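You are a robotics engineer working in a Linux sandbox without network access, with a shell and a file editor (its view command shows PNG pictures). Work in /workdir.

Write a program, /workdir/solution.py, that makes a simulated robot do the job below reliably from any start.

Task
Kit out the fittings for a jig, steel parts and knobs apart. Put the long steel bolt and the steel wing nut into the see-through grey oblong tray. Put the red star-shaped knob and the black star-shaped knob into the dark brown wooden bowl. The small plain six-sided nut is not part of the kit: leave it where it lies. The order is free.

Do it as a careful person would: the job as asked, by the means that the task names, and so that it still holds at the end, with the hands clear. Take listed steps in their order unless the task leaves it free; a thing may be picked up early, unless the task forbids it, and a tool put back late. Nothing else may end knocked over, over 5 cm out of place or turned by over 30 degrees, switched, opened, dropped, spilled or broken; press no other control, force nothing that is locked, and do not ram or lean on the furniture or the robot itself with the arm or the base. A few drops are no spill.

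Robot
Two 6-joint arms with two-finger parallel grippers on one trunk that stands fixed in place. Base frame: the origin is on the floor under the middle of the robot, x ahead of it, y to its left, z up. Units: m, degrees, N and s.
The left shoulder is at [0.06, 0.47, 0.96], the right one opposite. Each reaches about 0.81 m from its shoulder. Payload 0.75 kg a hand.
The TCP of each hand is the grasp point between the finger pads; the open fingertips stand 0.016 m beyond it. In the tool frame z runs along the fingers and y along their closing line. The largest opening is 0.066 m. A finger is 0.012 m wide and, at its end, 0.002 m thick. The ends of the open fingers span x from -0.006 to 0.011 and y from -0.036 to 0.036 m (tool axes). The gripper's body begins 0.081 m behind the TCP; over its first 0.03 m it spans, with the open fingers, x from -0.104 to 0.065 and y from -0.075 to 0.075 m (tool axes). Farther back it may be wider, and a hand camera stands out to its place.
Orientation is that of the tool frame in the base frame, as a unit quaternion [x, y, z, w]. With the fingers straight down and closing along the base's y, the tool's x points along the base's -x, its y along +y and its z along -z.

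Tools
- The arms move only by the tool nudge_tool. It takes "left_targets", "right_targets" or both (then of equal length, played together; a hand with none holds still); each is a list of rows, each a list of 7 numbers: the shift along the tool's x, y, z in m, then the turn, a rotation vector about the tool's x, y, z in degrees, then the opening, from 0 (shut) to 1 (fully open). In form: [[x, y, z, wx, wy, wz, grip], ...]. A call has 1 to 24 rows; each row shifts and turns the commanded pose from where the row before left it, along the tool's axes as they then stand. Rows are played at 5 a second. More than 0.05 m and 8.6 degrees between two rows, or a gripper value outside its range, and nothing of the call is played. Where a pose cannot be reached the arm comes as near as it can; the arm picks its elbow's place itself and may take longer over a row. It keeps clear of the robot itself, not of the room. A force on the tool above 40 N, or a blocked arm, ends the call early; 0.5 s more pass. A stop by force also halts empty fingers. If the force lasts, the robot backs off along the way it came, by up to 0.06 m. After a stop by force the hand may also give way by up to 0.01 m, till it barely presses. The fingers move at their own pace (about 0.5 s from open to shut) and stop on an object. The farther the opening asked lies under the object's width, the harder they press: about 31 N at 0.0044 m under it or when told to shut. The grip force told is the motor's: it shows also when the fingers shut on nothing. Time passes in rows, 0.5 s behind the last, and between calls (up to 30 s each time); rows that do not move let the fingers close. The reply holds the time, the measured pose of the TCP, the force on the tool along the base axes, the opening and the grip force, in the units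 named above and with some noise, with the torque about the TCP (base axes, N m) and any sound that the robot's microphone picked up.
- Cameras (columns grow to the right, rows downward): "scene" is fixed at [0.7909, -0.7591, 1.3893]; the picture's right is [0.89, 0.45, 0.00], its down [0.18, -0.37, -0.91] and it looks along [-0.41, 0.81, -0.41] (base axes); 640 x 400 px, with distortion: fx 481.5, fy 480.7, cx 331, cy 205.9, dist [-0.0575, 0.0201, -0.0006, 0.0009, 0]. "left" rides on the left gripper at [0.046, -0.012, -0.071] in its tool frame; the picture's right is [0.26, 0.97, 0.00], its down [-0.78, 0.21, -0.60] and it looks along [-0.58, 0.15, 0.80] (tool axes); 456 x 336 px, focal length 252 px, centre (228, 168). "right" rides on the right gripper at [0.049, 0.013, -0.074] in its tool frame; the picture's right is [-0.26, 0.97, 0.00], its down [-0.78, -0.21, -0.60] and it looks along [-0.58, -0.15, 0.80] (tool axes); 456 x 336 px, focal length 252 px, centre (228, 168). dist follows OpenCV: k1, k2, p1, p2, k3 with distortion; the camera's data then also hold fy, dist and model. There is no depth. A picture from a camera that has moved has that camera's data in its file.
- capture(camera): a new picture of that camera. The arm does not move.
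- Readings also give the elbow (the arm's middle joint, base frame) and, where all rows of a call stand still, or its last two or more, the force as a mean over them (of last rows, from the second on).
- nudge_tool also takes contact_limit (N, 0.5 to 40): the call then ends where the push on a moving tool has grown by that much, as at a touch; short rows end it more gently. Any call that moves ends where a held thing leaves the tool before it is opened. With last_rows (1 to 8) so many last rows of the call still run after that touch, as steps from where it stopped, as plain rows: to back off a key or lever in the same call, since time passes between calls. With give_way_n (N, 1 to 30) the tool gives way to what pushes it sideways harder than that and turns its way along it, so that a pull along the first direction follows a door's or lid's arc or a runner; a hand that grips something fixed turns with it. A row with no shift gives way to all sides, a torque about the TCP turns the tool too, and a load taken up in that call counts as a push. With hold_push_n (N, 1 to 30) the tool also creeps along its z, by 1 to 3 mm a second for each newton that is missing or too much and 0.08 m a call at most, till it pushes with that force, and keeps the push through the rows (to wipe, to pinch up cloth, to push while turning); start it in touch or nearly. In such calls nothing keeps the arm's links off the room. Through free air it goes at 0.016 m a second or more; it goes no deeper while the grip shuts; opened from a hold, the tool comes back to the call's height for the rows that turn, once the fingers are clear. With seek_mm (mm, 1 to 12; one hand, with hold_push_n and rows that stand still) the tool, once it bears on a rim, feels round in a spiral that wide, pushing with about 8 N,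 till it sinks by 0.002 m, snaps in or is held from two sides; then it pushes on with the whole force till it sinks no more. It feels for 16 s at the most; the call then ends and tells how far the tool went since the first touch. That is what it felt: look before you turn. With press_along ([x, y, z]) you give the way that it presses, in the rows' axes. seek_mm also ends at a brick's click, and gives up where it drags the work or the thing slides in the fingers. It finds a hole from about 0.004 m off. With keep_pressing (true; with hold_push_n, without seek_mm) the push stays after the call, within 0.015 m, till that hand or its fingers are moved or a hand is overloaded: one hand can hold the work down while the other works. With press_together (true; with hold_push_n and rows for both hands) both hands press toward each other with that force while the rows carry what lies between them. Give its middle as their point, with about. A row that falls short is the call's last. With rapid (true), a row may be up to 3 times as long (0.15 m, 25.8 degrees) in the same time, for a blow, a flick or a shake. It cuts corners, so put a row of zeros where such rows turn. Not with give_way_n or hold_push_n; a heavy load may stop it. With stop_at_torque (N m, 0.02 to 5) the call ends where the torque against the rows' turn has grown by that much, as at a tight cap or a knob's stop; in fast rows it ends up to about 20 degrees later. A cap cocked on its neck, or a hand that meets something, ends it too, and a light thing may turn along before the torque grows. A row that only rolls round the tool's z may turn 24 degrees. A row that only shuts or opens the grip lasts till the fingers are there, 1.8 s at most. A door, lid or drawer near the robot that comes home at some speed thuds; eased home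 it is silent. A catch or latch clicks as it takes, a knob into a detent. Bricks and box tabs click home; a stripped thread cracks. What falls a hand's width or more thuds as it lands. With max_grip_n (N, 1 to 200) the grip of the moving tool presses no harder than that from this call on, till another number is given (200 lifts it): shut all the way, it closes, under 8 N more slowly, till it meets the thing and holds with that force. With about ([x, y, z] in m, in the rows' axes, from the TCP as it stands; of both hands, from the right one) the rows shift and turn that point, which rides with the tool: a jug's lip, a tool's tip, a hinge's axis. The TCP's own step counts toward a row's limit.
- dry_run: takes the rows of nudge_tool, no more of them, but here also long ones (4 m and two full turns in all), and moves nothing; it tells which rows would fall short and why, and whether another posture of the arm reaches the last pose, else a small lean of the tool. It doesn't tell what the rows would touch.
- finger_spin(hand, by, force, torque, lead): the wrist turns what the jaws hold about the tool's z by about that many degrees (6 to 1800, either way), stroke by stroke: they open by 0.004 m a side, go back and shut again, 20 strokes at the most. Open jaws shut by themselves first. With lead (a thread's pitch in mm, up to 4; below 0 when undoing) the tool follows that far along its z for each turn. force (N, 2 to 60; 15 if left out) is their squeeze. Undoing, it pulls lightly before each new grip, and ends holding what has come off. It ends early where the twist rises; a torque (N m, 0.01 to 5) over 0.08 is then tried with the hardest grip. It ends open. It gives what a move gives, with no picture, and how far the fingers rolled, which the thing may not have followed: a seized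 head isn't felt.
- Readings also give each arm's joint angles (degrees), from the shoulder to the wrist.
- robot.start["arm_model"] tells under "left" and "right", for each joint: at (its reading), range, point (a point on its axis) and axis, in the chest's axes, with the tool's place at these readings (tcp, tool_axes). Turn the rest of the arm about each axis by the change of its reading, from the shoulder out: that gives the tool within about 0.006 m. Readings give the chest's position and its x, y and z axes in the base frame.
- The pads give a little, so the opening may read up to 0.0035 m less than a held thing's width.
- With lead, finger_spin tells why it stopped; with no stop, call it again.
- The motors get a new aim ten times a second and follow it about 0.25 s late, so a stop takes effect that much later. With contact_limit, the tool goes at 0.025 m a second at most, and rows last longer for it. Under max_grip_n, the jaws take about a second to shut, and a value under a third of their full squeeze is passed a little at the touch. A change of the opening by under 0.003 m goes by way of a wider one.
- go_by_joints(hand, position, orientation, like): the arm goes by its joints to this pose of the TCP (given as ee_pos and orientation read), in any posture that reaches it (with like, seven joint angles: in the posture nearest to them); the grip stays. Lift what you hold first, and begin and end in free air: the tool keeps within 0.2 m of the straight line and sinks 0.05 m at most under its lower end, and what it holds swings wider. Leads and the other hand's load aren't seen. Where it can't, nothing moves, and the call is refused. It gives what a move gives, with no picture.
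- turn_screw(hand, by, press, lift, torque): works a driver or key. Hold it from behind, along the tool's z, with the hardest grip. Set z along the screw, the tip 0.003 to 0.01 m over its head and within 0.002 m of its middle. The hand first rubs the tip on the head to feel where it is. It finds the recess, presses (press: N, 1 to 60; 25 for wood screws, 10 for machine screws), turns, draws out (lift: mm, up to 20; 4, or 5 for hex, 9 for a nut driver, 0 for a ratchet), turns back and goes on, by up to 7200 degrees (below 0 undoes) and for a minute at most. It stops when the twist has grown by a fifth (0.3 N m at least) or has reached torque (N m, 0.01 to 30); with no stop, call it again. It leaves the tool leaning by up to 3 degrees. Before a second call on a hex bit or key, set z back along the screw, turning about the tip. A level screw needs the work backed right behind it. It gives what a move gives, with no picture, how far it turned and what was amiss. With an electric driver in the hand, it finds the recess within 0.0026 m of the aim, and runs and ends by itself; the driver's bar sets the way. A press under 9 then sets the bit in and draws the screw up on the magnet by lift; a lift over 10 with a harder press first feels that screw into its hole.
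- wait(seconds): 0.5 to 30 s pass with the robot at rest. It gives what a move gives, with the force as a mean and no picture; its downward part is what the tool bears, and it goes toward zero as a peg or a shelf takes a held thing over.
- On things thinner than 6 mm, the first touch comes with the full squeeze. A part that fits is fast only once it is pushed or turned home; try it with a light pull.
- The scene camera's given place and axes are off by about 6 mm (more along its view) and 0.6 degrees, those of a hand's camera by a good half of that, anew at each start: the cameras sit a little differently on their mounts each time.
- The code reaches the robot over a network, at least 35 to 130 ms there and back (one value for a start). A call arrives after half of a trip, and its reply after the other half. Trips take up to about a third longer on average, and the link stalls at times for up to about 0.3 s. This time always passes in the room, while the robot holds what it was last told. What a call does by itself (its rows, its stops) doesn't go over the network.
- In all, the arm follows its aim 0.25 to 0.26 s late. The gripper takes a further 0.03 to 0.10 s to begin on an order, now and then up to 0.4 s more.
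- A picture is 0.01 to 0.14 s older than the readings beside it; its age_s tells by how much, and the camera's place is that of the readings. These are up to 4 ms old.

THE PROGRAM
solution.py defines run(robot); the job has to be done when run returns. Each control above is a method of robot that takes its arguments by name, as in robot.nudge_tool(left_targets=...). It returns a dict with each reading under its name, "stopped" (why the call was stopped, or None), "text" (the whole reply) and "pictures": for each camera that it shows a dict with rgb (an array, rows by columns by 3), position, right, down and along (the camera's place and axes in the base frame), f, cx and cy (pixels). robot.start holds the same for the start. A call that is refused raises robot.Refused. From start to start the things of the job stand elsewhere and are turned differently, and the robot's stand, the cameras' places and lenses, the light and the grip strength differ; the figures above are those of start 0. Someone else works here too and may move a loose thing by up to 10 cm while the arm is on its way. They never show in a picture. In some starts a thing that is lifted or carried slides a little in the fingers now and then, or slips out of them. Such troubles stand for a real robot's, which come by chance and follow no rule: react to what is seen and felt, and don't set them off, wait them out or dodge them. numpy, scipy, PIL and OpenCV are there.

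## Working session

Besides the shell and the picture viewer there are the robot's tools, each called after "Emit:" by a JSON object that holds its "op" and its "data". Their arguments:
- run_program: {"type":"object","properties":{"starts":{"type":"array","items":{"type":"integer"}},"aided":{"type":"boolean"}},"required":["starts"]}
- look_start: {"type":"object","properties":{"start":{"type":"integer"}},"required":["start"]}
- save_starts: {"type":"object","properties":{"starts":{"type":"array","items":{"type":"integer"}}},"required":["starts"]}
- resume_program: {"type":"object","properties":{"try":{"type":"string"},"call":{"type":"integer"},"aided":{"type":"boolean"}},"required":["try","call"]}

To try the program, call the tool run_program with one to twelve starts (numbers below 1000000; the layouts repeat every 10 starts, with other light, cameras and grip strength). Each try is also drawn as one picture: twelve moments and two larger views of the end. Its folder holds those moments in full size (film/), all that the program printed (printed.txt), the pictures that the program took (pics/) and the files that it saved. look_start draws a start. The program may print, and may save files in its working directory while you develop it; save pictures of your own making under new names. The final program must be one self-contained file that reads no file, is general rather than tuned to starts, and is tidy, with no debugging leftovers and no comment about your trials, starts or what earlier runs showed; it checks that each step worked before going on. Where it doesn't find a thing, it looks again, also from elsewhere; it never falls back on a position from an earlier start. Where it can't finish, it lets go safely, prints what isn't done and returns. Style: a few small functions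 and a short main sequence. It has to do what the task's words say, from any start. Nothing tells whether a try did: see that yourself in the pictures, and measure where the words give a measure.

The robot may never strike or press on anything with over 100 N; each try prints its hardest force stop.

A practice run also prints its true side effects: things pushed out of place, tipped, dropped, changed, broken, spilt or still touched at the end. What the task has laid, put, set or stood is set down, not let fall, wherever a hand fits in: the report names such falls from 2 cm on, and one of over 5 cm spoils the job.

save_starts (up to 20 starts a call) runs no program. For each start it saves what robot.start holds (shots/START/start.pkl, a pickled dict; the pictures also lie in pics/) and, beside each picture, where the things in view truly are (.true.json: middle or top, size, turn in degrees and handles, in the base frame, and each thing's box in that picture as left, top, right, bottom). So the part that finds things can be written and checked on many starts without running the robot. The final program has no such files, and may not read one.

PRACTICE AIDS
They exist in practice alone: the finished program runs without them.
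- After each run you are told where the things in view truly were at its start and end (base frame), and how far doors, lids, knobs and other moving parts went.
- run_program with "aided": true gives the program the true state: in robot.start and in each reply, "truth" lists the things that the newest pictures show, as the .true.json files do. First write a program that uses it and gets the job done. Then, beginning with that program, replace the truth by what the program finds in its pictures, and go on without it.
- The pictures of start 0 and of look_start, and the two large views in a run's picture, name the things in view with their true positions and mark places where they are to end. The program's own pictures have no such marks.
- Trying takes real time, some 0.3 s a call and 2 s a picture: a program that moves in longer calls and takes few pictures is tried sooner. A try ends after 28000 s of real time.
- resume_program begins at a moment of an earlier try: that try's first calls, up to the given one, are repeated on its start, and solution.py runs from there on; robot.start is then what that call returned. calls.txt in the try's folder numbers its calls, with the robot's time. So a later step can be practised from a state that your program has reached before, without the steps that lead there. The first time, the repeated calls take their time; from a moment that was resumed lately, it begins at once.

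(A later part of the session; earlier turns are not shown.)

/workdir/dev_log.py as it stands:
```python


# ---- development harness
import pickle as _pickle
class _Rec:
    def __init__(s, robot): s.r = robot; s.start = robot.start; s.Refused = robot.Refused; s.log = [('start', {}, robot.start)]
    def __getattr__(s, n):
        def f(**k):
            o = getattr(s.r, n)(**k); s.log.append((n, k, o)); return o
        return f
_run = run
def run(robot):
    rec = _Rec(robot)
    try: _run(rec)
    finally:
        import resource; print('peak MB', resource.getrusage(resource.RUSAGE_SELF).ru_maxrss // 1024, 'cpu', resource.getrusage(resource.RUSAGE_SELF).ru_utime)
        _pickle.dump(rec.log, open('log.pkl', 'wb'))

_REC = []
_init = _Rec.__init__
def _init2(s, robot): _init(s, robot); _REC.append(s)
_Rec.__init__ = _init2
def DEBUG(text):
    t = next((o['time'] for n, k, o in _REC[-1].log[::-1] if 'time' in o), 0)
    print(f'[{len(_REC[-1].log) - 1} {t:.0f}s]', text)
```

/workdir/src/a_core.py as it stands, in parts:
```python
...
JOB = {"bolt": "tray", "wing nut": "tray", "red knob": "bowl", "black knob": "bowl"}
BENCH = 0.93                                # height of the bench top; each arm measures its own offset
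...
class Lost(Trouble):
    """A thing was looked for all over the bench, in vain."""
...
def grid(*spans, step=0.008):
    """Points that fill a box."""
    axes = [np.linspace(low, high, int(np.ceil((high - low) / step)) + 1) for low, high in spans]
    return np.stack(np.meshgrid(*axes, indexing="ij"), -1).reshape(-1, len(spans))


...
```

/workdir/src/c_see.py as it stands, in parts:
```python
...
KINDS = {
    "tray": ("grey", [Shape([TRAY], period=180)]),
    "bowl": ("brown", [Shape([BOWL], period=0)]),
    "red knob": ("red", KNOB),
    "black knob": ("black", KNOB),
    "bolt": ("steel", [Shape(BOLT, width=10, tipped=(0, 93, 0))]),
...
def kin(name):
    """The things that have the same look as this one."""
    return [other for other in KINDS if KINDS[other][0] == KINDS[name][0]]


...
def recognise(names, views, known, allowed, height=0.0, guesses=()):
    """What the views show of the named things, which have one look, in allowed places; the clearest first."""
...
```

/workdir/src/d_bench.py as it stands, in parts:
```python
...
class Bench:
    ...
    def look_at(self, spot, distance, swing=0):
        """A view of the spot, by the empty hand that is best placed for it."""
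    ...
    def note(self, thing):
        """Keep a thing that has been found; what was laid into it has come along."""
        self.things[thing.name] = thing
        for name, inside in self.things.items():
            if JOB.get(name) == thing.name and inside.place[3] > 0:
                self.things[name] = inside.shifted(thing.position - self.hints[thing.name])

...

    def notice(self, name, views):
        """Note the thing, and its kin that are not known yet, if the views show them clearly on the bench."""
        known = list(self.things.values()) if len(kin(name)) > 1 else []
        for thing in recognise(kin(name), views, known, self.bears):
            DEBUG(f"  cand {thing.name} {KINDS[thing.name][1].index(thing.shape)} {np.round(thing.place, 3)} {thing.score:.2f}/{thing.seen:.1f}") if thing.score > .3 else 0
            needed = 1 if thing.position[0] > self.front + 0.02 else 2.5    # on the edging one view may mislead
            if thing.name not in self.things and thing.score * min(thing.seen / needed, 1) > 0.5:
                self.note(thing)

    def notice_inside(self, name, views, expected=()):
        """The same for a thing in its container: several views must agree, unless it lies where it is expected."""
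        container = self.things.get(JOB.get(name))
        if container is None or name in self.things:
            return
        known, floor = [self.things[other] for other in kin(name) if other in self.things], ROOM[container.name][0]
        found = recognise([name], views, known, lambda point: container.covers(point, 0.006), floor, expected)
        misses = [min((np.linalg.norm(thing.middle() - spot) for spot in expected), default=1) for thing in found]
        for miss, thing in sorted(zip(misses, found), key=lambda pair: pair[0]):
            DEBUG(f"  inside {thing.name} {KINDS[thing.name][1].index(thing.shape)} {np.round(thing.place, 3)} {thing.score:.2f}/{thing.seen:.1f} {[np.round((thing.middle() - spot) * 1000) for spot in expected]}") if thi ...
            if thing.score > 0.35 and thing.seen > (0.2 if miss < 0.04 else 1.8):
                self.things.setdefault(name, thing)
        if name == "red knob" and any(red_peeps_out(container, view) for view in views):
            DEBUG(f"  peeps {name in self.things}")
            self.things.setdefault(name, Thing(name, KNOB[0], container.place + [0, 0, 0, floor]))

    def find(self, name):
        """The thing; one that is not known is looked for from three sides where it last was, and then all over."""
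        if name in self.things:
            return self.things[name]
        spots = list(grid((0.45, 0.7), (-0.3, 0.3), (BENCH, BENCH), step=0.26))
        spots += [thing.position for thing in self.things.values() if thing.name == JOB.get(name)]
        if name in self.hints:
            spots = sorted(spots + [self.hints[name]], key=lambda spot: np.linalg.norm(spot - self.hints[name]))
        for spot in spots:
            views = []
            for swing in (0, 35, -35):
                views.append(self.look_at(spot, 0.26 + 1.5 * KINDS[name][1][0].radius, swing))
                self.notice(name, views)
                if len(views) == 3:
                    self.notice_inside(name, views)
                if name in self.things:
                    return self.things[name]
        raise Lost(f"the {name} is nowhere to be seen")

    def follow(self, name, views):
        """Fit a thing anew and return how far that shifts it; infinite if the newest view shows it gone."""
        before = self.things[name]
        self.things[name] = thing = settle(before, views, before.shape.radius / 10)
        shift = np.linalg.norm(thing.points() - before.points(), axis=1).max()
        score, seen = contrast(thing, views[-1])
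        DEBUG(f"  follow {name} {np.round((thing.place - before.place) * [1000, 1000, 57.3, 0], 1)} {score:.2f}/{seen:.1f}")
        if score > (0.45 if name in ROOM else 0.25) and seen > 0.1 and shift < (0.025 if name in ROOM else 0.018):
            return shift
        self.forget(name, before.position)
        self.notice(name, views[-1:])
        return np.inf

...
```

Emit:
{"op": "run_program", "data": {"starts": [75,70,73,68], "aided": true}}

```text
start 75: the program ran to its end; ended at 484 s after 382 calls; force stops 0; side effects: none; picture: runs/037_start75/film.png
truly, at the start (base frame, m): bolt middle [0.474, -0.334, 0.939], turned -48.0 degrees; clear parts tray middle [0.519, -0.082, 0.948], turned 93.0 degrees; wing nut middle [0.544, -0.295, 0.94], turned 58.0 degrees; star knob middle [0.553, 0.295, 0.95], turned -166.0 degrees; turned walnut bowl middle [0.488, 0.073, 0.957], turned -99.0 degrees; star knob middle [0.631, 0.297, 0.95], turned 116.0 degrees
truly, at the end (base frame, m): bolt middle [0.484, -0.068, 0.942], turned 42.0 degrees; clear parts tray middle [0.518, -0.083, 0.948], turned 93.0 degrees; wing nut middle [0.531, -0.08, 0.943], turned 39.0 degrees; star knob middle [0.499, 0.067, 0.956], turned -173.0 degrees; turned walnut bowl middle [0.488, 0.073, 0.957], turned -99.0 degrees; star knob middle [0.468, 0.084, 0.964], turned 74.0 degrees
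truly, parts that move: end chest top drawer slides from 0 (shut) to 420 (open) mm: 0 at the start, 0 to 0 on the way, 0 at the end; end chest second drawer slides from 0 (shut) to 420 (open) mm: 0 at the start, 0 to 0 on the way, 0 at the end
 D 0.571 F [22.1, 20.2, 11.5] open 0.0652 
[365 461s]   follow tray [-0.6  0.  -2.1  0. ] 0.89/0.8
[365 461s]   inside bolt 0 [ 0.483 -0.075  0.747  0.002] 0.60/1.0 [array([-0., -0.,  0.])]
[365 461s]   inside bolt 0 [ 0.434 -0.067  1.472  0.002] 0.78/0.9 [array([-51.,   9.,   0.])]
[365 461s]   inside bolt 0 [ 5.560e-01 -5.300e-02  4.564e+00  2.000e-03] 0.33/1.0 [array([69., 16.,  0.])]
[365 461s]   way left [0.35 0.1  1.22] gap 0.092
[366 463s]    go left err [ 2.8 -3.6 -2.1] turn 0.7 D 0.567 F [-12.1, 16.2, -18.9] open 0.0657 
[367 464s]    go left err [2.6 0.4 3.8] turn 0.6 D 0.567 F [12.2, -16.7, 17.3] open 0.0657 
[368 466s]    go right err [0.6 0.9 0.4] turn 0.3 D 0.567 F [19.2, 16.8, 9.4] open 0.0652 
[369 466s]   follow tray [0.  0.  2.1 0. ] 0.90/0.5
[369 466s]   inside wing nut 0 [ 0.535 -0.084  0.647  0.002] 0.67/1.0 [array([-0.,  1.,  0.])]
[369 466s]   inside wing nut 1 [ 0.573 -0.086  1.545  0.002] 0.35/1.0 [array([41., -1., -2.])]
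[369 466s]   way right [ 0.32 -0.12  1.23] gap 0.110
[370 469s]    go right err [-6.5  1.  -2.2] turn 0.8 D 0.556 F [0.8, -1.5, -11.1] open 0.0652 
[371 470s]    go right err [-0.3  1.8 -3.8] turn 0.7 D 0.556 F [-9.5, -12.5, -18.2] open 0.0652 
[372 472s]    go left err [ 2.7 -5.2 -8.1] turn 1.1 D 0.552 F [-16.1, 16.2, -8.9] open 0.0657 
[373 473s]    go left err [ 2.9 -0.   2.7] turn 0.4 D 0.552 F [19.3, -18.5, 7.9] open 0.0657 
[374 473s]   follow bowl [-0.5  0.   0.   0. ] 0.84/0.9
[374 473s]   inside red knob 1 [0.498 0.067 2.818 0.01 ] 0.73/1.0 [array([-2.,  1., 14.])]
[374 473s]   peeps True
[374 473s]   way right [ 0.3  -0.12  1.23] gap 0.135
[375 474s]    go right err [-1.1 -1.4  4.4] turn 0.8 D 0.551 F [10.0, 13.0, 14.3] open 0.0652 
[376 475s]    go right err [ 2.1  2.1 -6.8] turn 1.5 D 0.551 F [-10.7, -13.6, -17.1] open 0.0652 
[377 476s]    go left err [-0.5  1.1 -0.8] turn 0.3 D 0.564 F [-17.3, 18.5, -12.2] open 0.0657 
[378 476s]   follow bowl [0.9 0.  0.  0. ] 0.84/1.0
[378 476s]   inside black knob 0 [0.48  0.072 0.    0.01 ] 0.87/1.0 [array([1., 0., 0.])]
[379 480s]    go right err [ 0.5 -1.3  2.9] turn 1.2 D 0.479 F [11.7, 7.1, 8.1] open 0.0652 
[380 481s]    go right err [ 1.9  0.5 -3.9] turn 1.0 D 0.479 F [1.9, -0.2, 6.2] open 0.0652 
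[381 483s]    go left err [ 0.3 -1.3 10. ] turn 2.2 D 0.473 F [12.3, -7.8, 9.4] open 0.0657 
[382 484s]    go left err [1.8 1.9 1.1] turn 0.4 D 0.473 F [12.6, -5.5, 11.1] open 0.0657 
bolt True
wing nut True
red knob True
black knob True
peak MB 374 cpu 65.350041

start 70: the program ran to its end; ended at 467 s after 354 calls; force stops 0; side effects: none; picture: runs/037_start70/film.png
truly, at the start (base frame, m): bolt middle [0.497, -0.342, 0.939], turned -45.0 degrees; clear parts tray middle [0.593, -0.165, 0.947], turned -107.0 degrees; wing nut middle [0.574, -0.279, 0.94], turned 99.0 degrees; star knob middle [0.459, 0.195, 0.95], turned -117.0 degrees; turned walnut bowl middle [0.522, 0.053, 0.957], turned -168.0 degrees; star knob middle [0.733, 0.202, 0.95], turned 113.0 degrees; spare bar lamp middle [0.528, 0.667, 0.941], turned -172.0 degrees
truly, at the end (base frame, m): bolt middle [0.576, -0.158, 0.942], turned 49.0 degrees; clear parts tray middle [0.592, -0.166, 0.947], turned -107.0 degrees; wing nut middle [0.635, -0.162, 0.943], turned 28.0 degrees; star knob middle [0.519, 0.062, 0.956], turned -102.0 degrees; turned walnut bowl middle [0.522, 0.053, 0.957], turned -167.0 degrees; star knob middle [0.499, 0.037, 0.964], turned 116.0 degrees
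truly, parts that move: narrow chest top drawer slides from 0 (shut) to 420 (open) mm: 0 at the start, 0 to 0 on the way, 0 at the end; narrow chest second drawer slides from 0 (shut) to 420 (open) mm: 0 at the start, 0 to 0 on the way, 0 at the end; end chest top drawer slides from 0 (shut) to 420 (open) mm: 0 at the start, 0 to 0 on the way, 0 at the end
ray([14.,  2., 10.])]
[333 436s]   way left [0.37 0.05 1.2 ] gap 0.093
[334 439s]    go left err [ 0.2 -2.6 -1.9] turn 0.4 D 0.573 F [2.8, -1.7, -7.4] open 0.0658 
[335 442s]    go right err [ 3.6  7.4 -8.6] turn 1.1 D 0.553 F [-20.5, -12.9, -11.3] open 0.0658 
[336 443s]    go right err [0.9 1.  1.2] turn 0.4 D 0.553 F [21.2, 14.0, 9.0] open 0.0658 
[337 443s]   follow tray [5.1 0.  0.7 0. ] 0.93/0.8
[337 443s]   inside bolt 0 [ 0.571 -0.156  0.898  0.002] 0.53/1.0 [array([0., 1., 0.])]
[337 443s]   way left [0.41 0.05 1.17] gap 0.152
[338 445s]    go left err [ 0.1 -3.  -1.2] turn 1.3 D 0.553 F [14.4, -17.7, 11.9] open 0.0658 
[339 446s]    go left err [0.3 0.2 0.6] turn 0.5 D 0.553 F [7.8, -6.6, 0.9] open 0.0658 
[340 447s]    go right err [ 1.5  0.3 -0.2] turn 0.3 D 0.568 F [-21.9, -12.8, -9.2] open 0.0658 
[341 447s]   follow tray [-4.5  0.   0.   0. ] 0.95/0.3
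[341 447s]   inside wing nut 0 [ 0.633 -0.156  0.473  0.002] 0.57/1.0 [array([0., 0., 0.])]
[341 447s]   way right [ 0.33 -0.11  1.23] gap 0.080
[342 451s]    go right err [-2.7  1.   2.1] turn 1.0 D 0.560 F [0.1, -2.8, -10.7] open 0.0658 
[343 452s]    go right err [-0.5  2.4  0.6] turn 0.6 D 0.560 F [10.2, 16.3, 16.7] open 0.0658 
[344 454s]    go left err [ 0.9 -0.2  0.2] turn 1.0 D 0.562 F [-17.4, 14.7, -9.7] open 0.0658 
[345 455s]    go left err [ 1.3 -1.3 -2.3] turn 0.5 D 0.562 F [16.5, -15.4, 6.2] open 0.0658 
[346 455s]   follow bowl [ 0.5 -0.5  0.   0. ] 0.78/1.0
[346 455s]   inside red knob 0 [0.513 0.079 0.    0.01 ] 0.82/0.9 [array([1., 7., 0.])]
[346 455s]   peeps True
[346 455s]   way right [ 0.32 -0.14  1.23] gap 0.134
[347 457s]    go right err [1.5 1.2 0.6] turn 0.4 D 0.546 F [9.4, 14.6, 15.8] open 0.0658 
[348 458s]    go left err [-0.8  1.2  2.4] turn 0.3 D 0.577 F [-18.3, 16.1, -10.9] open 0.0658 
[349 458s]   follow bowl [-0.9  0.5  0.   0. ] 0.79/1.0
[349 458s]   inside black knob 0 [0.509 0.044 0.    0.01 ] 0.81/1.0 [array([-1.,  0.,  0.])]
[350 461s]    go right err [1.2 0.1 0.9] turn 0.7 D 0.473 F [11.6, 7.6, 8.7] open 0.0658 
[351 462s]    go right err [ 2.2 -0.8  0.6] turn 0.4 D 0.473 F [11.4, 5.7, 11.4] open 0.0658 
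[352 465s]    go left err [ 7.7  6.5 15.1] turn 4.0 D 0.476 F [11.4, -6.2, 7.4] open 0.0658 
[353 466s]    go left err [ 2.7 -0.6 -3.1] turn 0.8 D 0.476 F [0.4, 0.1, 3.5] open 0.0658 
[354 467s]    go left err [ 0.7 -1.2 -1.8] turn 0.4 D 0.476 F [9.8, -5.9, 6.0] open 0.0658 
bolt True
wing nut True
red knob True
black knob True
peak MB 354 cpu 55.340321

start 73: the program ran to its end; ended at 930 s after 656 calls; force stops 1, the hardest at 40 N; side effects: none; picture: runs/037_start73/film.png
truly, at the start (base frame, m): bolt middle [0.528, -0.238, 0.939], turned -156.0 degrees; clear parts tray middle [0.556, -0.057, 0.947], turned 89.0 degrees; wing nut middle [0.62, -0.184, 0.94], turned 125.0 degrees; star knob middle [0.518, 0.282, 0.95], turned 180.0 degrees; turned walnut bowl middle [0.509, 0.131, 0.957], turned 159.0 degrees; star knob middle [0.683, 0.197, 0.95], turned 94.0 degrees
truly, at the end (base frame, m): bolt middle [0.518, -0.043, 0.942], turned -159.0 degrees; clear parts tray middle [0.556, -0.057, 0.947], turned 89.0 degrees; wing nut middle [0.594, -0.044, 0.943], turned -162.0 degrees; star knob middle [0.319, 0.341, 0.95], turned -142.0 degrees; turned walnut bowl middle [0.509, 0.131, 0.957], turned 159.0 degrees; star knob middle [0.519, 0.124, 0.956], turned 40.0 degrees
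truly, parts that move: narrow chest top drawer slides from 0 (shut) to 420 (open) mm: 0 at the start, 0 to 0 on the way, 0 at the end; end chest top drawer slides from 0 (shut) to 420 (open) mm: 0 at the start, 0 to 0 on the way, 0 at the end
 0.98/1.0
[629 888s]   follow black knob [0. 0. 0. 0.] 0.79/1.0
[630 891s]    go left err [-0.1  0.5 -0.1] turn 0.2 D 0.381 F [0.7, -2.1, 8.8] open 0.0662 
[631 891s]   follow bowl [ 0.5 -4.6  0.   0. ] 0.97/1.0
[632 891s]   follow black knob [-0.6  0.   0.   0. ] 0.78/1.0
[633 893s]    go left err [0.9 0.4 0.1] turn 0.2 D 0.375 F [1.5, -1.0, 7.4] open 0.0662 
[634 893s]   follow bowl [ 1.4 -3.7  0.   0. ] 0.99/1.0
[635 893s]   follow black knob [0.6 0.6 0.  0. ] 0.81/1.0
[636 896s]  gripped black knob 0.0069 32.6 at [ 3.4 -0.1  8.1]
[636 896s]  release cost 15.2 tilt 20 load [ 0.016 -0.015  0.026] bottom 0.010 D 0.555 back 0.005 wide 0.021
[636 896s]   way right [ 0.34 -0.06  1.21] gap 0.133
[637 901s]    go left err [ 2.  -1.4  3.1] turn 0.2 D 0.425 F [0.5, -1.0, -11.2] open 0.0069 
[638 905s]    go left err [ 6.2 -1.   5.3] turn 0.7 D 0.579 F [-25.9, 18.2, -13.8] open 0.0069 
[639 906s]    go left err [ 3.   0.5 -2.6] turn 0.3 D 0.579 F [29.1, -21.6, 11.2] open 0.0069 
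[640 906s]   follow bowl [ 0.9 -3.7  0.   0. ] 0.92/1.0
[641 907s]    go left err [ 0.   0.1 -1.5] turn 0.5 D 0.562 F [25.3, -17.6, 6.0] open 0.0069 
[642 909s]    go left err [ 0.5 -0.8  5. ] turn 0.6 D 0.555 F [1.9, -1.5, 7.0] open 0.0069 
[643 910s]    go left err [-0.8 -0.8  0. ] turn 0.4 D 0.555 F [4.2, -5.0, 7.3] open 0.0069 
[644 910s]   follow bowl [ 0.9 -3.2  0.   0. ] 0.88/0.6
[646 914s]    go left err [ 0.2 -0.9 -0.1] turn 0.3 D 0.562 F [-5.2, 2.8, -10.0] open 0.0245 
[647 915s]    go left err [ 0.4 -0.5  2.9] turn 0.4 D 0.578 F [-9.2, 6.0, -11.3] open 0.0245 
[648 917s]   way right [ 0.33 -0.09  1.19] gap 0.166
[649 918s]    go right err [1.5 0.1 1.1] turn 1.0 D 0.532 F [11.1, 17.6, 14.1] open 0.0657 
[650 920s]    go right err [ 1.  -0.7 -0.1] turn 0.5 D 0.532 F [12.6, 15.6, 14.0] open 0.0657 
[651 921s]    go left err [ 0.6 -0.2 -6.4] turn 0.4 D 0.567 F [22.6, -16.4, 8.2] open 0.0658 
[652 921s]   follow bowl [-0.5 -1.4  0.   0. ] 0.87/0.7
[652 921s]   inside black knob 0 [0.518 0.126 0.    0.01 ] 0.88/1.0 [array([-8.,  8., 10.])]
[653 925s]    go right err [ 4.5 -3.7 -0.9] turn 1.8 D 0.475 F [12.9, 7.7, 9.6] open 0.0657 
[654 926s]    go right err [-0.3  0.8 -0.3] turn 0.4 D 0.475 F [13.5, 5.8, 9.8] open 0.0657 
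[655 928s]    go left err [ 0.6 -1.3  7.8] turn 1.8 D 0.475 F [11.6, -8.8, 9.4] open 0.0658 
[656 930s]    go left err [ 1.3  0.6 -3.5] turn 0.9 D 0.475 F [1.0, 1.2, 6.2] open 0.0658 
bolt True
wing nut True
red knob False
black knob True
peak MB 533 cpu 120.201383

start 68: the program ran to its end; ended at 473 s after 377 calls; force stops 0; side effects: none; picture: runs/037_start68/film.png
truly, at the start (base frame, m): bolt middle [0.485, -0.358, 0.939], turned -124.0 degrees; clear parts tray middle [0.403, -0.12, 0.948], turned -120.0 degrees; wing nut middle [0.424, -0.275, 0.94], turned -156.0 degrees; star knob middle [0.368, 0.223, 0.95], turned -146.0 degrees; turned walnut bowl middle [0.533, 0.088, 0.957], turned 83.0 degrees; star knob middle [0.622, 0.282, 0.95], turned 10.0 degrees; spare bar lamp middle [0.528, 0.767, 0.941], turned -172.0 degrees
truly, at the end (base frame, m): bolt middle [0.511, -0.128, 0.942], turned -144.0 degrees; clear parts tray middle [0.478, -0.103, 0.947], turned -123.0 degrees; wing nut middle [0.485, -0.095, 0.943], turned -137.0 degrees; star knob middle [0.529, 0.097, 0.956], turned -166.0 degrees; turned walnut bowl middle [0.533, 0.088, 0.957], turned 83.0 degrees; star knob middle [0.518, 0.07, 0.968], turned -27.0 degrees
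truly, parts that move: end chest top drawer slides from 0 (shut) to 420 (open) mm: 0 at the start, 0 to 0 on the way, 0 at the end; end chest second drawer slides from 0 (shut) to 420 (open) mm: 0 at the start, 0 to 0 on the way, 0 at the end
3s]   inside black knob 0 [0.523 0.068 0.    0.01 ] 0.82/1.0 [array([17., -2., 10.])]
[357 443s]   way left [0.32 0.09 1.2 ] gap 0.098
[358 446s]    go left err [-4.  -1.2 -0.5] turn 0.7 D 0.531 F [6.3, -6.8, -0.7] open 0.0654 
[359 447s]    go left err [-1.8 -1.5 -5.2] turn 0.8 D 0.531 F [-9.9, 14.0, -15.2] open 0.0654 
[360 450s]    go right err [-1.5  7.  -3.7] turn 1.5 D 0.578 F [-20.7, -16.2, -12.1] open 0.0656 
[361 451s]    go right err [ 0.2  1.8 -2.6] turn 0.2 D 0.578 F [6.1, 6.3, -2.4] open 0.0656 
[362 451s]   follow tray [-1.3  0.  -0.4  0. ] 0.91/0.6
[362 451s]   inside bolt 0 [ 5.110e-01 -1.230e-01  3.777e+00  2.000e-03] 0.49/1.0 [array([0., 0., 0.])]
[362 451s]   way left [0.31 0.1  1.22] gap 0.133
[363 453s]    go left err [ 0.9 -1.6 -2.5] turn 0.4 D 0.554 F [-8.7, 15.3, -17.8] open 0.0654 
[364 454s]    go right err [ 0.9  0.7 -0.3] turn 0.3 D 0.576 F [16.2, 14.2, 5.3] open 0.0656 
[365 454s]   follow tray [2.6 0.  0.4 0. ] 0.92/0.8
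[365 454s]   inside wing nut 0 [ 0.479 -0.094  0.673  0.002] 0.46/1.0 [array([-0.,  0.,  0.])]
[365 454s]   way right [ 0.34 -0.09  1.23] gap 0.077
[366 457s]    go right err [-1.1 -0.9 -4.6] turn 0.8 D 0.574 F [5.5, 7.3, 2.3] open 0.0656 
[367 458s]    go right err [ 0.6  2.9 -1.1] turn 0.4 D 0.574 F [-12.1, -14.5, -17.8] open 0.0656 
[368 460s]    go left err [-1.2 -4.6 -4.5] turn 1.1 D 0.553 F [-17.5, 14.1, -9.5] open 0.0654 
[369 462s]    go left err [ 0.3  0.8 -1. ] turn 0.4 D 0.553 F [19.5, -16.9, 9.5] open 0.0654 
[370 462s]   follow bowl [0.  0.5 0.  0. ] 0.78/1.0
[370 462s]   inside red knob 0 [0.524 0.105 0.    0.01 ] 0.85/0.9 [array([1., 6., 0.])]
[370 462s]   peeps True
[370 462s]   way right [ 0.33 -0.12  1.23] gap 0.135
[371 464s]    go right err [ 0.7  2.2 -1.7] turn 0.1 D 0.559 F [11.3, 16.9, 15.5] open 0.0656 
[372 465s]    go left err [0.5 1.1 1.7] turn 0.5 D 0.571 F [-19.4, 18.7, -13.3] open 0.0654 
[373 465s]   follow bowl [-0.5  0.   0.   0. ] 0.80/1.0
[373 465s]   inside black knob 0 [0.521 0.068 0.    0.01 ] 0.80/1.0 [array([-2.,  1.,  0.])]
[374 468s]    go right err [-5.8 -0.9  8.1] turn 0.8 D 0.475 F [10.7, 6.6, 8.6] open 0.0656 
[375 469s]    go right err [ 4.6  1.3 -1.8] turn 0.5 D 0.475 F [-0.9, -0.3, 7.4] open 0.0656 
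[376 472s]    go left err [ 0.6 -0.6 12.4] turn 1.4 D 0.476 F [11.5, -8.2, 10.1] open 0.0654 
[377 473s]    go left err [ 0.3  0.1 -0.1] turn 0.2 D 0.476 F [12.1, -7.6, 10.8] open 0.0654 
bolt True
wing nut True
red knob True
black knob True
peak MB 358 cpu 57.945975
```

```bash
cd /workdir && grep -v "    go " runs/037_start73/printed.txt | grep -v "follow\| way " | cut -c1-200 | sed -n 1,140p; grep -n "stopped\|force" runs/037_start73/printed.txt | head
```

```text
[34 47s] extent 0.339 -0.548 0.545
[34 47s]   cand tray 0 [ 0.558 -0.054  0.     0.   ] 0.92/2.2
[34 47s]   cand bowl 0 [0.51  0.134 0.    0.   ] 0.97/2.6
[34 47s]   cand red knob 0 [0.522 0.283 0.    0.   ] 0.69/1.2
[34 47s]   cand black knob 0 [0.687 0.196 0.    0.   ] 0.77/3.0
[34 47s]   cand nut 0 [0.743 0.053 0.    0.   ] 0.81/3.0
[34 47s]   cand bolt 0 [ 0.538 -0.237  3.603  0.   ] 0.77/3.0
[34 47s]   cand wing nut 0 [ 0.623 -0.184  2.169  0.   ] 0.64/3.0
[34 47s]  grasp bolt right margin 3 tilt 32 heading 26 yaw 206 open 0.066 D 0.454
[53 74s]  gripped bolt 0.0082 32.7 at [ 6.4  0.9 10. ]
[62 90s] LAID bolt [ 0.339 -0.292 -1.958  0.   ] front 0.339
[62 90s]  grasp wing nut right margin 3 tilt 38 heading -23 yaw 124 open 0.066 D 0.580
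[77 104s]  gripped wing nut 0.0134 33.4 at [ 8.9 -0.4 11.6]
[87 124s] LAID wing nut [ 0.341 -0.401  2.839  0.   ] front 0.339
[87 124s]  grasp red knob left margin 3 tilt 10 heading -22 yaw 0 open 0.066 D 0.508
[104 142s]  gripped red knob 0.0066 33.0 at [ 3.8 -1.7  8.7]
[114 161s] LAID red knob [0.325 0.341 0.688 0.   ] front 0.339
[114 161s]  grasp black knob left margin 3 tilt 44 heading -24 yaw 0 open 0.066 D 0.567
[131 178s]  gripped black knob 0.0061 32.9 at [ 4.8 -0.3  4.9]
[139 194s] LAID black knob [ 0.334  0.257 -0.889  0.   ] front 0.339
[148 209s]   cand wing nut 0 [ 0.343 -0.401  2.868  0.   ] 0.67/1.0
[148 209s]   cand bolt 0 [ 0.34  -0.294  4.25   0.   ] 0.64/1.0
[148 209s]   cand wing nut 1 [ 0.328 -0.086  5.487  0.   ] 0.49/0.4
[151 213s]   cand bolt 0 [ 0.339 -0.294  4.239  0.   ] 0.64/2.0
[151 213s]   cand wing nut 0 [ 0.342 -0.401  2.943  0.   ] 0.66/0.9
[151 213s]   cand wing nut 1 [ 0.328 -0.086  5.487  0.   ] 0.49/0.4
[151 213s]  grasp bolt right margin 3 tilt 32 heading 62 yaw 243 open 0.066 D 0.291
[169 231s]  gripped bolt 0.0083 33.4 at [ 5.2  1.  10. ]
[169 231s]  release cost 6.6 tilt 32 load [-0.036  0.012  0.012] bottom 0.004 D 0.559 back 0.000 wide -0.003
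[186 254s]   inside bolt 0 [ 5.270e-01 -4.000e-02  3.552e+00  2.000e-03] 0.51/1.0 [array([ 1., -0.,  2.])]
[186 254s]   inside bolt 0 [ 5.390e-01 -5.300e-02  4.538e+00  2.000e-03] 0.34/1.0 [array([ 15., -15.,   2.])]
[191 262s]   cand wing nut 0 [ 0.343 -0.401  2.993  0.   ] 0.69/1.0
[194 266s]   cand wing nut 0 [ 0.343 -0.401 -0.15   0.   ] 0.69/2.0
[194 266s]  grasp wing nut right margin 3 tilt 32 heading -6 yaw -9 open 0.066 D 0.252
[213 287s]  gripped wing nut 0.0115 33.1 at [ 6.9 -0.4 12. ]
[213 287s]  release cost 9.3 tilt 44 load [0.036 0.012 0.014] bottom 0.004 D 0.573 back 0.008 wide -0.009
[233 314s]   inside wing nut 0 [ 0.597 -0.044  0.349  0.002] 0.61/1.0 [array([1., 1., 2.])]
[240 324s]   cand red knob 0 [0.322 0.343 0.    0.   ] 0.89/0.3
[243 328s]   cand red knob 0 [0.324 0.344 0.    0.   ] 0.79/1.0
[246 332s]   cand red knob 0 [0.323 0.343 0.    0.   ] 0.80/1.0
red knob: the red knob is nowhere to be seen
[360 494s]   cand black knob 0 [0.335 0.258 0.    0.   ] 0.87/0.4
[364 499s]   cand black knob 0 [0.337 0.258 0.    0.   ] 0.83/1.0
[367 504s]   cand black knob 0 [0.337 0.257 0.    0.   ] 0.83/1.0
[378 518s]   cand black knob 1 [0.338 0.268 0.747 0.   ] 0.36/0.8
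[449 620s]   cand black knob 0 [0.556 0.122 0.    0.   ] 0.45/0.2
[452 625s]   cand black knob 0 [0.556 0.122 0.    0.   ] 0.45/0.2
black knob: the black knob is nowhere to be seen
[480 669s]   inside bolt 0 [ 5.260e-01 -4.000e-02  3.553e+00  2.000e-03] 0.51/1.0 [array([-0., -0.,  0.])]
[480 669s]   inside bolt 0 [ 5.390e-01 -5.300e-02  4.563e+00  2.000e-03] 0.34/1.0 [array([ 15., -15.,   0.])]
[484 674s]   inside wing nut 0 [ 0.597 -0.044  0.397  0.002] 0.57/1.0 [array([0., 0., 0.])]
[489 683s]   cand red knob 0 [0.321 0.343 0.    0.   ] 0.87/0.3
[493 688s]   cand red knob 0 [0.323 0.342 0.    0.   ] 0.79/1.0
[496 693s]   cand red knob 0 [0.323 0.342 0.    0.   ] 0.79/1.0
red knob: the red knob is nowhere to be seen
[610 863s]   cand black knob 0 [0.334 0.258 0.    0.   ] 0.88/0.4
[615 870s]   cand black knob 0 [0.336 0.257 0.    0.   ] 0.81/1.0
[619 876s]   cand black knob 0 [0.336 0.257 0.    0.   ] 0.82/1.9
[619 876s]  grasp black knob left margin 3 tilt 10 heading -38 yaw 0 open 0.066 D 0.376
[636 896s]  gripped black knob 0.0069 32.6 at [ 3.4 -0.1  8.1]
[636 896s]  release cost 15.2 tilt 20 load [ 0.016 -0.015  0.026] bottom 0.010 D 0.555 back 0.005 wide 0.021
[652 921s]   inside black knob 0 [0.518 0.126 0.    0.01 ] 0.88/1.0 [array([-8.,  8., 10.])]
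bolt True
wing nut True
red knob False
black knob True
peak MB 533 cpu 120.201383
```

```bash
cd /workdir && for s in 75 70 68; do echo == $s; grep -v "    go " runs/037_start$s/printed.txt | grep -v "follow\| way \|inside\|peeps\|release" | cut -c1-160 | sed -n '/LAID black/,$p'; done; cat lg.py
```

```text
== 75
[141 184s] LAID black knob [ 0.433  0.194 -0.689  0.   ] front 0.440
[152 201s]   cand bolt 0 [ 0.421 -0.316  5.685  0.   ] 0.65/0.9
[152 201s]   cand wing nut 0 [ 0.441 -0.212  1.546  0.   ] 0.59/1.0
[155 205s]   cand bolt 0 [ 0.421 -0.317  5.66   0.   ] 0.63/1.8
[155 205s]   cand wing nut 0 [ 0.441 -0.212  1.546  0.   ] 0.59/1.0
[158 210s]   cand bolt 0 [ 0.423 -0.317  5.685  0.   ] 0.62/2.6
[158 210s]   cand wing nut 0 [ 0.441 -0.212  1.547  0.   ] 0.59/1.0
[158 210s]  grasp bolt right margin 3 tilt 18 heading -32 yaw 326 open 0.066 D 0.406
[175 227s]  gripped bolt 0.0081 29.4 at [4.1 0.4 9.2]
bolt: it slipped out of the fingers
[185 242s]   cand bolt 0 [ 0.416 -0.316  5.634  0.   ] 0.69/0.8
[185 242s]   cand wing nut 0 [ 0.443 -0.209  1.447  0.   ] 0.63/0.4
[188 245s]   cand bolt 0 [ 0.416 -0.315  5.623  0.   ] 0.65/1.7
[188 245s]   cand wing nut 0 [ 0.44  -0.213  1.496  0.   ] 0.59/1.0
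[191 250s]   cand bolt 0 [ 0.416 -0.315  5.635  0.   ] 0.64/2.5
[191 250s]   cand wing nut 0 [ 0.441 -0.211  1.546  0.   ] 0.56/2.0
[191 250s]  grasp bolt right margin 3 tilt 18 heading -32 yaw 323 open 0.066 D 0.401
[208 269s]  gripped bolt 0.0084 28.8 at [ 4.   0.4 10.9]
[230 297s]   cand wing nut 0 [ 0.442 -0.21   1.57   0.   ] 0.59/1.0
[233 300s]   cand wing nut 0 [ 0.441 -0.211  1.594  0.   ] 0.62/2.0
[236 306s]   cand wing nut 0 [ 0.442 -0.211  1.595  0.   ] 0.61/3.0
[236 306s]  grasp wing nut right margin 3 tilt 18 heading 89 yaw 91 open 0.066 D 0.467
[254 325s]  gripped wing nut 0.0117 29.7 at [ 6.7 -1.3 11.9]
[279 358s]   cand red knob 0 [0.424 0.275 0.    0.   ] 0.81/0.9
[285 364s]   cand red knob 0 [0.424 0.276 0.    0.   ] 0.80/1.9
[285 364s]  grasp red knob left margin 3 tilt 14 heading -28 yaw 0 open 0.066 D 0.414
[302 381s]  gripped red knob 0.0063 29.1 at [4.7 1.  7.9]
[325 412s]   cand black knob 0 [0.428 0.198 0.    0.   ] 0.81/1.0
[328 416s]   cand black knob 0 [0.428 0.197 0.    0.   ] 0.78/1.8
[328 416s]  grasp black knob left margin 3 tilt 14 heading -37 yaw 0 open 0.066 D 0.454
[345 433s]  gripped black knob 0.0066 29.0 at [2.3 0.4 7.7]
bolt True
wing nut True
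red knob True
black knob True
peak MB 374 cpu 65.350041
== 70
[145 196s] LAID black knob [0.323 0.412 0.551 0.   ] front 0.331
[154 210s]   cand wing nut 0 [ 0.319 -0.158  0.922  0.   ] 0.59/1.0
[154 210s]   cand bolt 0 [ 0.322 -0.385  5.585  0.   ] 0.60/0.9
[157 214s]   cand bolt 0 [ 0.318 -0.383  5.585  0.   ] 0.59/1.8
[157 214s]   cand wing nut 0 [ 0.319 -0.158  0.922  0.   ] 0.59/1.0
[160 218s]   cand wing nut 0 [ 0.319 -0.158  0.921  0.   ] 0.59/1.0
[160 218s]   cand bolt 0 [ 0.318 -0.382  5.56   0.   ] 0.59/2.8
[160 218s]  grasp bolt right margin 3 tilt 20 heading -36 yaw 319 open 0.066 D 0.296
[177 236s]  gripped bolt 0.0087 22.9 at [4.  0.2 9.9]
[200 266s]   cand wing nut 0 [ 0.319 -0.159  0.848  0.   ] 0.58/1.0
[203 270s]   cand wing nut 0 [ 0.319 -0.159  0.873  0.   ] 0.56/2.0
[203 270s]   cand bolt 0 [ 0.32  -0.012  4.887  0.   ] 0.34/0.0
[206 275s]   cand wing nut 0 [ 0.319 -0.158  0.872  0.   ] 0.57/3.0
[206 275s]  grasp wing nut right margin 3 tilt 22 heading 50 yaw 50 open 0.066 D 0.371
[223 293s]  gripped wing nut 0.0118 22.7 at [ 5.2  0.2 12.6]
[248 328s]   cand red knob 0 [0.319 0.261 0.    0.   ] 0.80/1.0
[253 334s]   cand red knob 0 [0.317 0.261 0.    0.   ] 0.81/1.7
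[253 334s]  grasp red knob left margin 3 tilt 24 heading -39 yaw 0 open 0.066 D 0.316
[271 353s]  gripped red knob 0.0068 23.1 at [ 3.1 -0.3  7.6]
[293 385s]   cand black knob 0 [0.327 0.411 0.    0.   ] 0.72/0.7
[296 389s]   cand black knob 0 [0.327 0.41  0.    0.   ] 0.72/1.1
[299 393s]   cand black knob 0 [0.327 0.411 0.    0.   ] 0.71/2.1
[299 393s]  grasp black knob left margin 3 tilt 22 heading -12 yaw 0 open 0.066 D 0.279
[316 412s]  gripped black knob 0.0065 22.5 at [3.6 0.8 7.4]
bolt True
wing nut True
red knob True
black knob True
peak MB 354 cpu 55.340321
== 68
[155 199s] LAID black knob [ 0.33   0.326 -0.153  0.   ] front 0.330
[164 212s]   cand bolt 0 [ 0.317 -0.207  4.937  0.   ] 0.63/1.0
[167 216s]   cand bolt 0 [ 0.318 -0.205  4.912  0.   ] 0.61/2.0
[170 221s]   cand bolt 0 [ 0.317 -0.205  4.924  0.   ] 0.64/3.0
[170 221s]   cand wing nut 0 [ 0.316 -0.333  1.122  0.   ] 0.51/1.0
[170 221s]  grasp bolt right margin 3 tilt 10 heading 101 yaw 282 open 0.066 D 0.396
[178 232s]   cand tray 0 [ 0.475 -0.102  2.55   0.   ] 0.90/1.0
bolt: the tray is not where it was
[181 237s]  grasp bolt right margin 3 tilt 10 heading 101 yaw 282 open 0.066 D 0.395
[197 250s]  gripped bolt 0.0083 24.7 at [ 1.9  0.6 10.2]
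[221 281s]   cand wing nut 0 [ 0.315 -0.332  1.097  0.   ] 0.66/1.0
[224 284s]   cand wing nut 0 [ 0.315 -0.332  1.148  0.   ] 0.63/2.0
[224 284s]  grasp wing nut right margin 3 tilt 10 heading 63 yaw 66 open 0.066 D 0.321
[247 308s]  gripped wing nut 0.0118 25.7 at [ 3.9  1.3 12.7]
[273 342s]   cand red knob 0 [0.313 0.242 0.    0.   ] 0.82/0.9
[277 347s]   cand red knob 0 [0.313 0.241 0.    0.   ] 0.80/1.3
[280 351s]   cand red knob 0 [0.312 0.241 0.    0.   ] 0.81/2.1
[280 351s]  grasp red knob left margin 3 tilt 20 heading -42 yaw 0 open 0.066 D 0.336
[297 367s]  gripped red knob 0.0066 25.0 at [ 4.3 -0.   7.4]
[319 398s]   cand black knob 0 [0.33  0.328 0.    0.   ] 0.81/0.8
[322 401s]   cand black knob 0 [0.331 0.327 0.    0.   ] 0.81/1.9
[322 401s]  grasp black knob left margin 3 tilt 20 heading -28 yaw 0 open 0.066 D 0.309
[341 421s]  gripped black knob 0.0066 25.0 at [2.7 0.5 7. ]
bolt True
wing nut True
red knob True
black knob True
peak MB 358 cpu 57.945975
import sys,pickle,cv2,numpy as np
ims=[]
for s in sys.argv[2:]:
    d,ps=s.split(':'); L=pickle.load(open(f'runs/{d}/log.pkl','rb'))
    for p in ps.split(','):
        n,k,o=L[int(p)]; ims.append(cv2.putText(o['pictures'][k['camera']]['rgb'][...,::-1].copy(),f"{d[-2:]}:{p} {k['camera']}",(5,18),0,.6,(0,0,255),2))
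while len(ims)%4: ims.append(ims[0]*0)
cv2.imwrite(f'v/{sys.argv[1]}.png',np.vstack([np.hstack(ims[i:i+4]) for i in range(0,len(ims),4)]))
```

```bash
cd /workdir && python3 - <<'E'
p='src/d_bench.py'; s=open(p).read()
a=s.index('    def notice(self, name, views):'); b=s.index('    def notice_inside(')
s=s[:a]+'''    def notice(self, name, views):
        """Note the thing and its unknown kin where they show clearly on the bench; returns where it is but glimpsed."""
        steely = KINDS[name][0] == "steel"
        found = recognise(kin(name), views, list(self.things.values()) if steely else [], self.bears)
        for thing in found:
            DEBUG(f"  cand {thing.name} {KINDS[thing.name][1].index(thing.shape)} {np.round(thing.place, 3)} {thing.score:.2f}/{thing.seen:.1f}") if thing.score > .3 else 0
            needed = 2.5 if steely and thing.position[0] < self.front + 0.02 else 1     # on the edging a view may mislead
            if thing.name not in self.things and thing.score * min(thing.seen / needed, 1) > 0.5:
                self.note(thing)
        return [thing.position for thing in found if thing.name == name and thing.score > 0.45]

'''+s[b:]
a=s.index('    def find(self, name):'); b=s.index('    def follow(')
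s=s[:a]+'''    def search(self, name, spot):
        """Look for a thing that is not known from three sides of the spot; returns where it is but glimpsed."""
        views, glimpses = [], []
        for swing in (0, 35, -35):
            if name not in self.things:
                views.append(self.look_at(spot, 0.26 + 1.5 * KINDS[name][1][0].radius, swing))
                glimpses = self.notice(name, views)
        self.notice_inside(name, views)
        return glimpses

    def find(self, name):
        """The thing; one that is not known is looked for where it last was, and then all over."""
        spots = list(grid((0.45, 0.7), (-0.3, 0.3), (BENCH, BENCH), step=0.26))
        spots += [thing.position for thing in self.things.values() if thing.name == JOB.get(name)]
        if name in self.hints:
            spots = sorted(spots + [self.hints[name]], key=lambda spot: np.linalg.norm(spot - self.hints[name]))
        for spot in spots:
            for glimpse in self.search(name, spot)[:1]:
                self.search(name, glimpse)
            if name in self.things:
                return self.things[name]
        raise Lost(f"the {name} is nowhere to be seen")

'''+s[b:]
open(p,'w').write(s)
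E
grep -v DEBUG src/d_bench.py | awk 'length>120'
```

```text
            needed = 2.5 if steely and thing.position[0] < self.front + 0.02 else 1     # on the edging a view may mislead
```

```bash
cd /workdir && python3 - <<'E'
p='src/d_bench.py'; s=open(p).read()
s=s.replace("else 1     # on the edging a view may mislead","else 1     # the edging's knots mislead")
open(p,'w').write(s)
E
grep -v DEBUG src/d_bench.py | awk 'length>120'; (cat src/*.py dev_log.py dev_edge.py; echo "MODE = 'find'") > solution.py; python3 -c "import solution"
```

```text
(no output)
```

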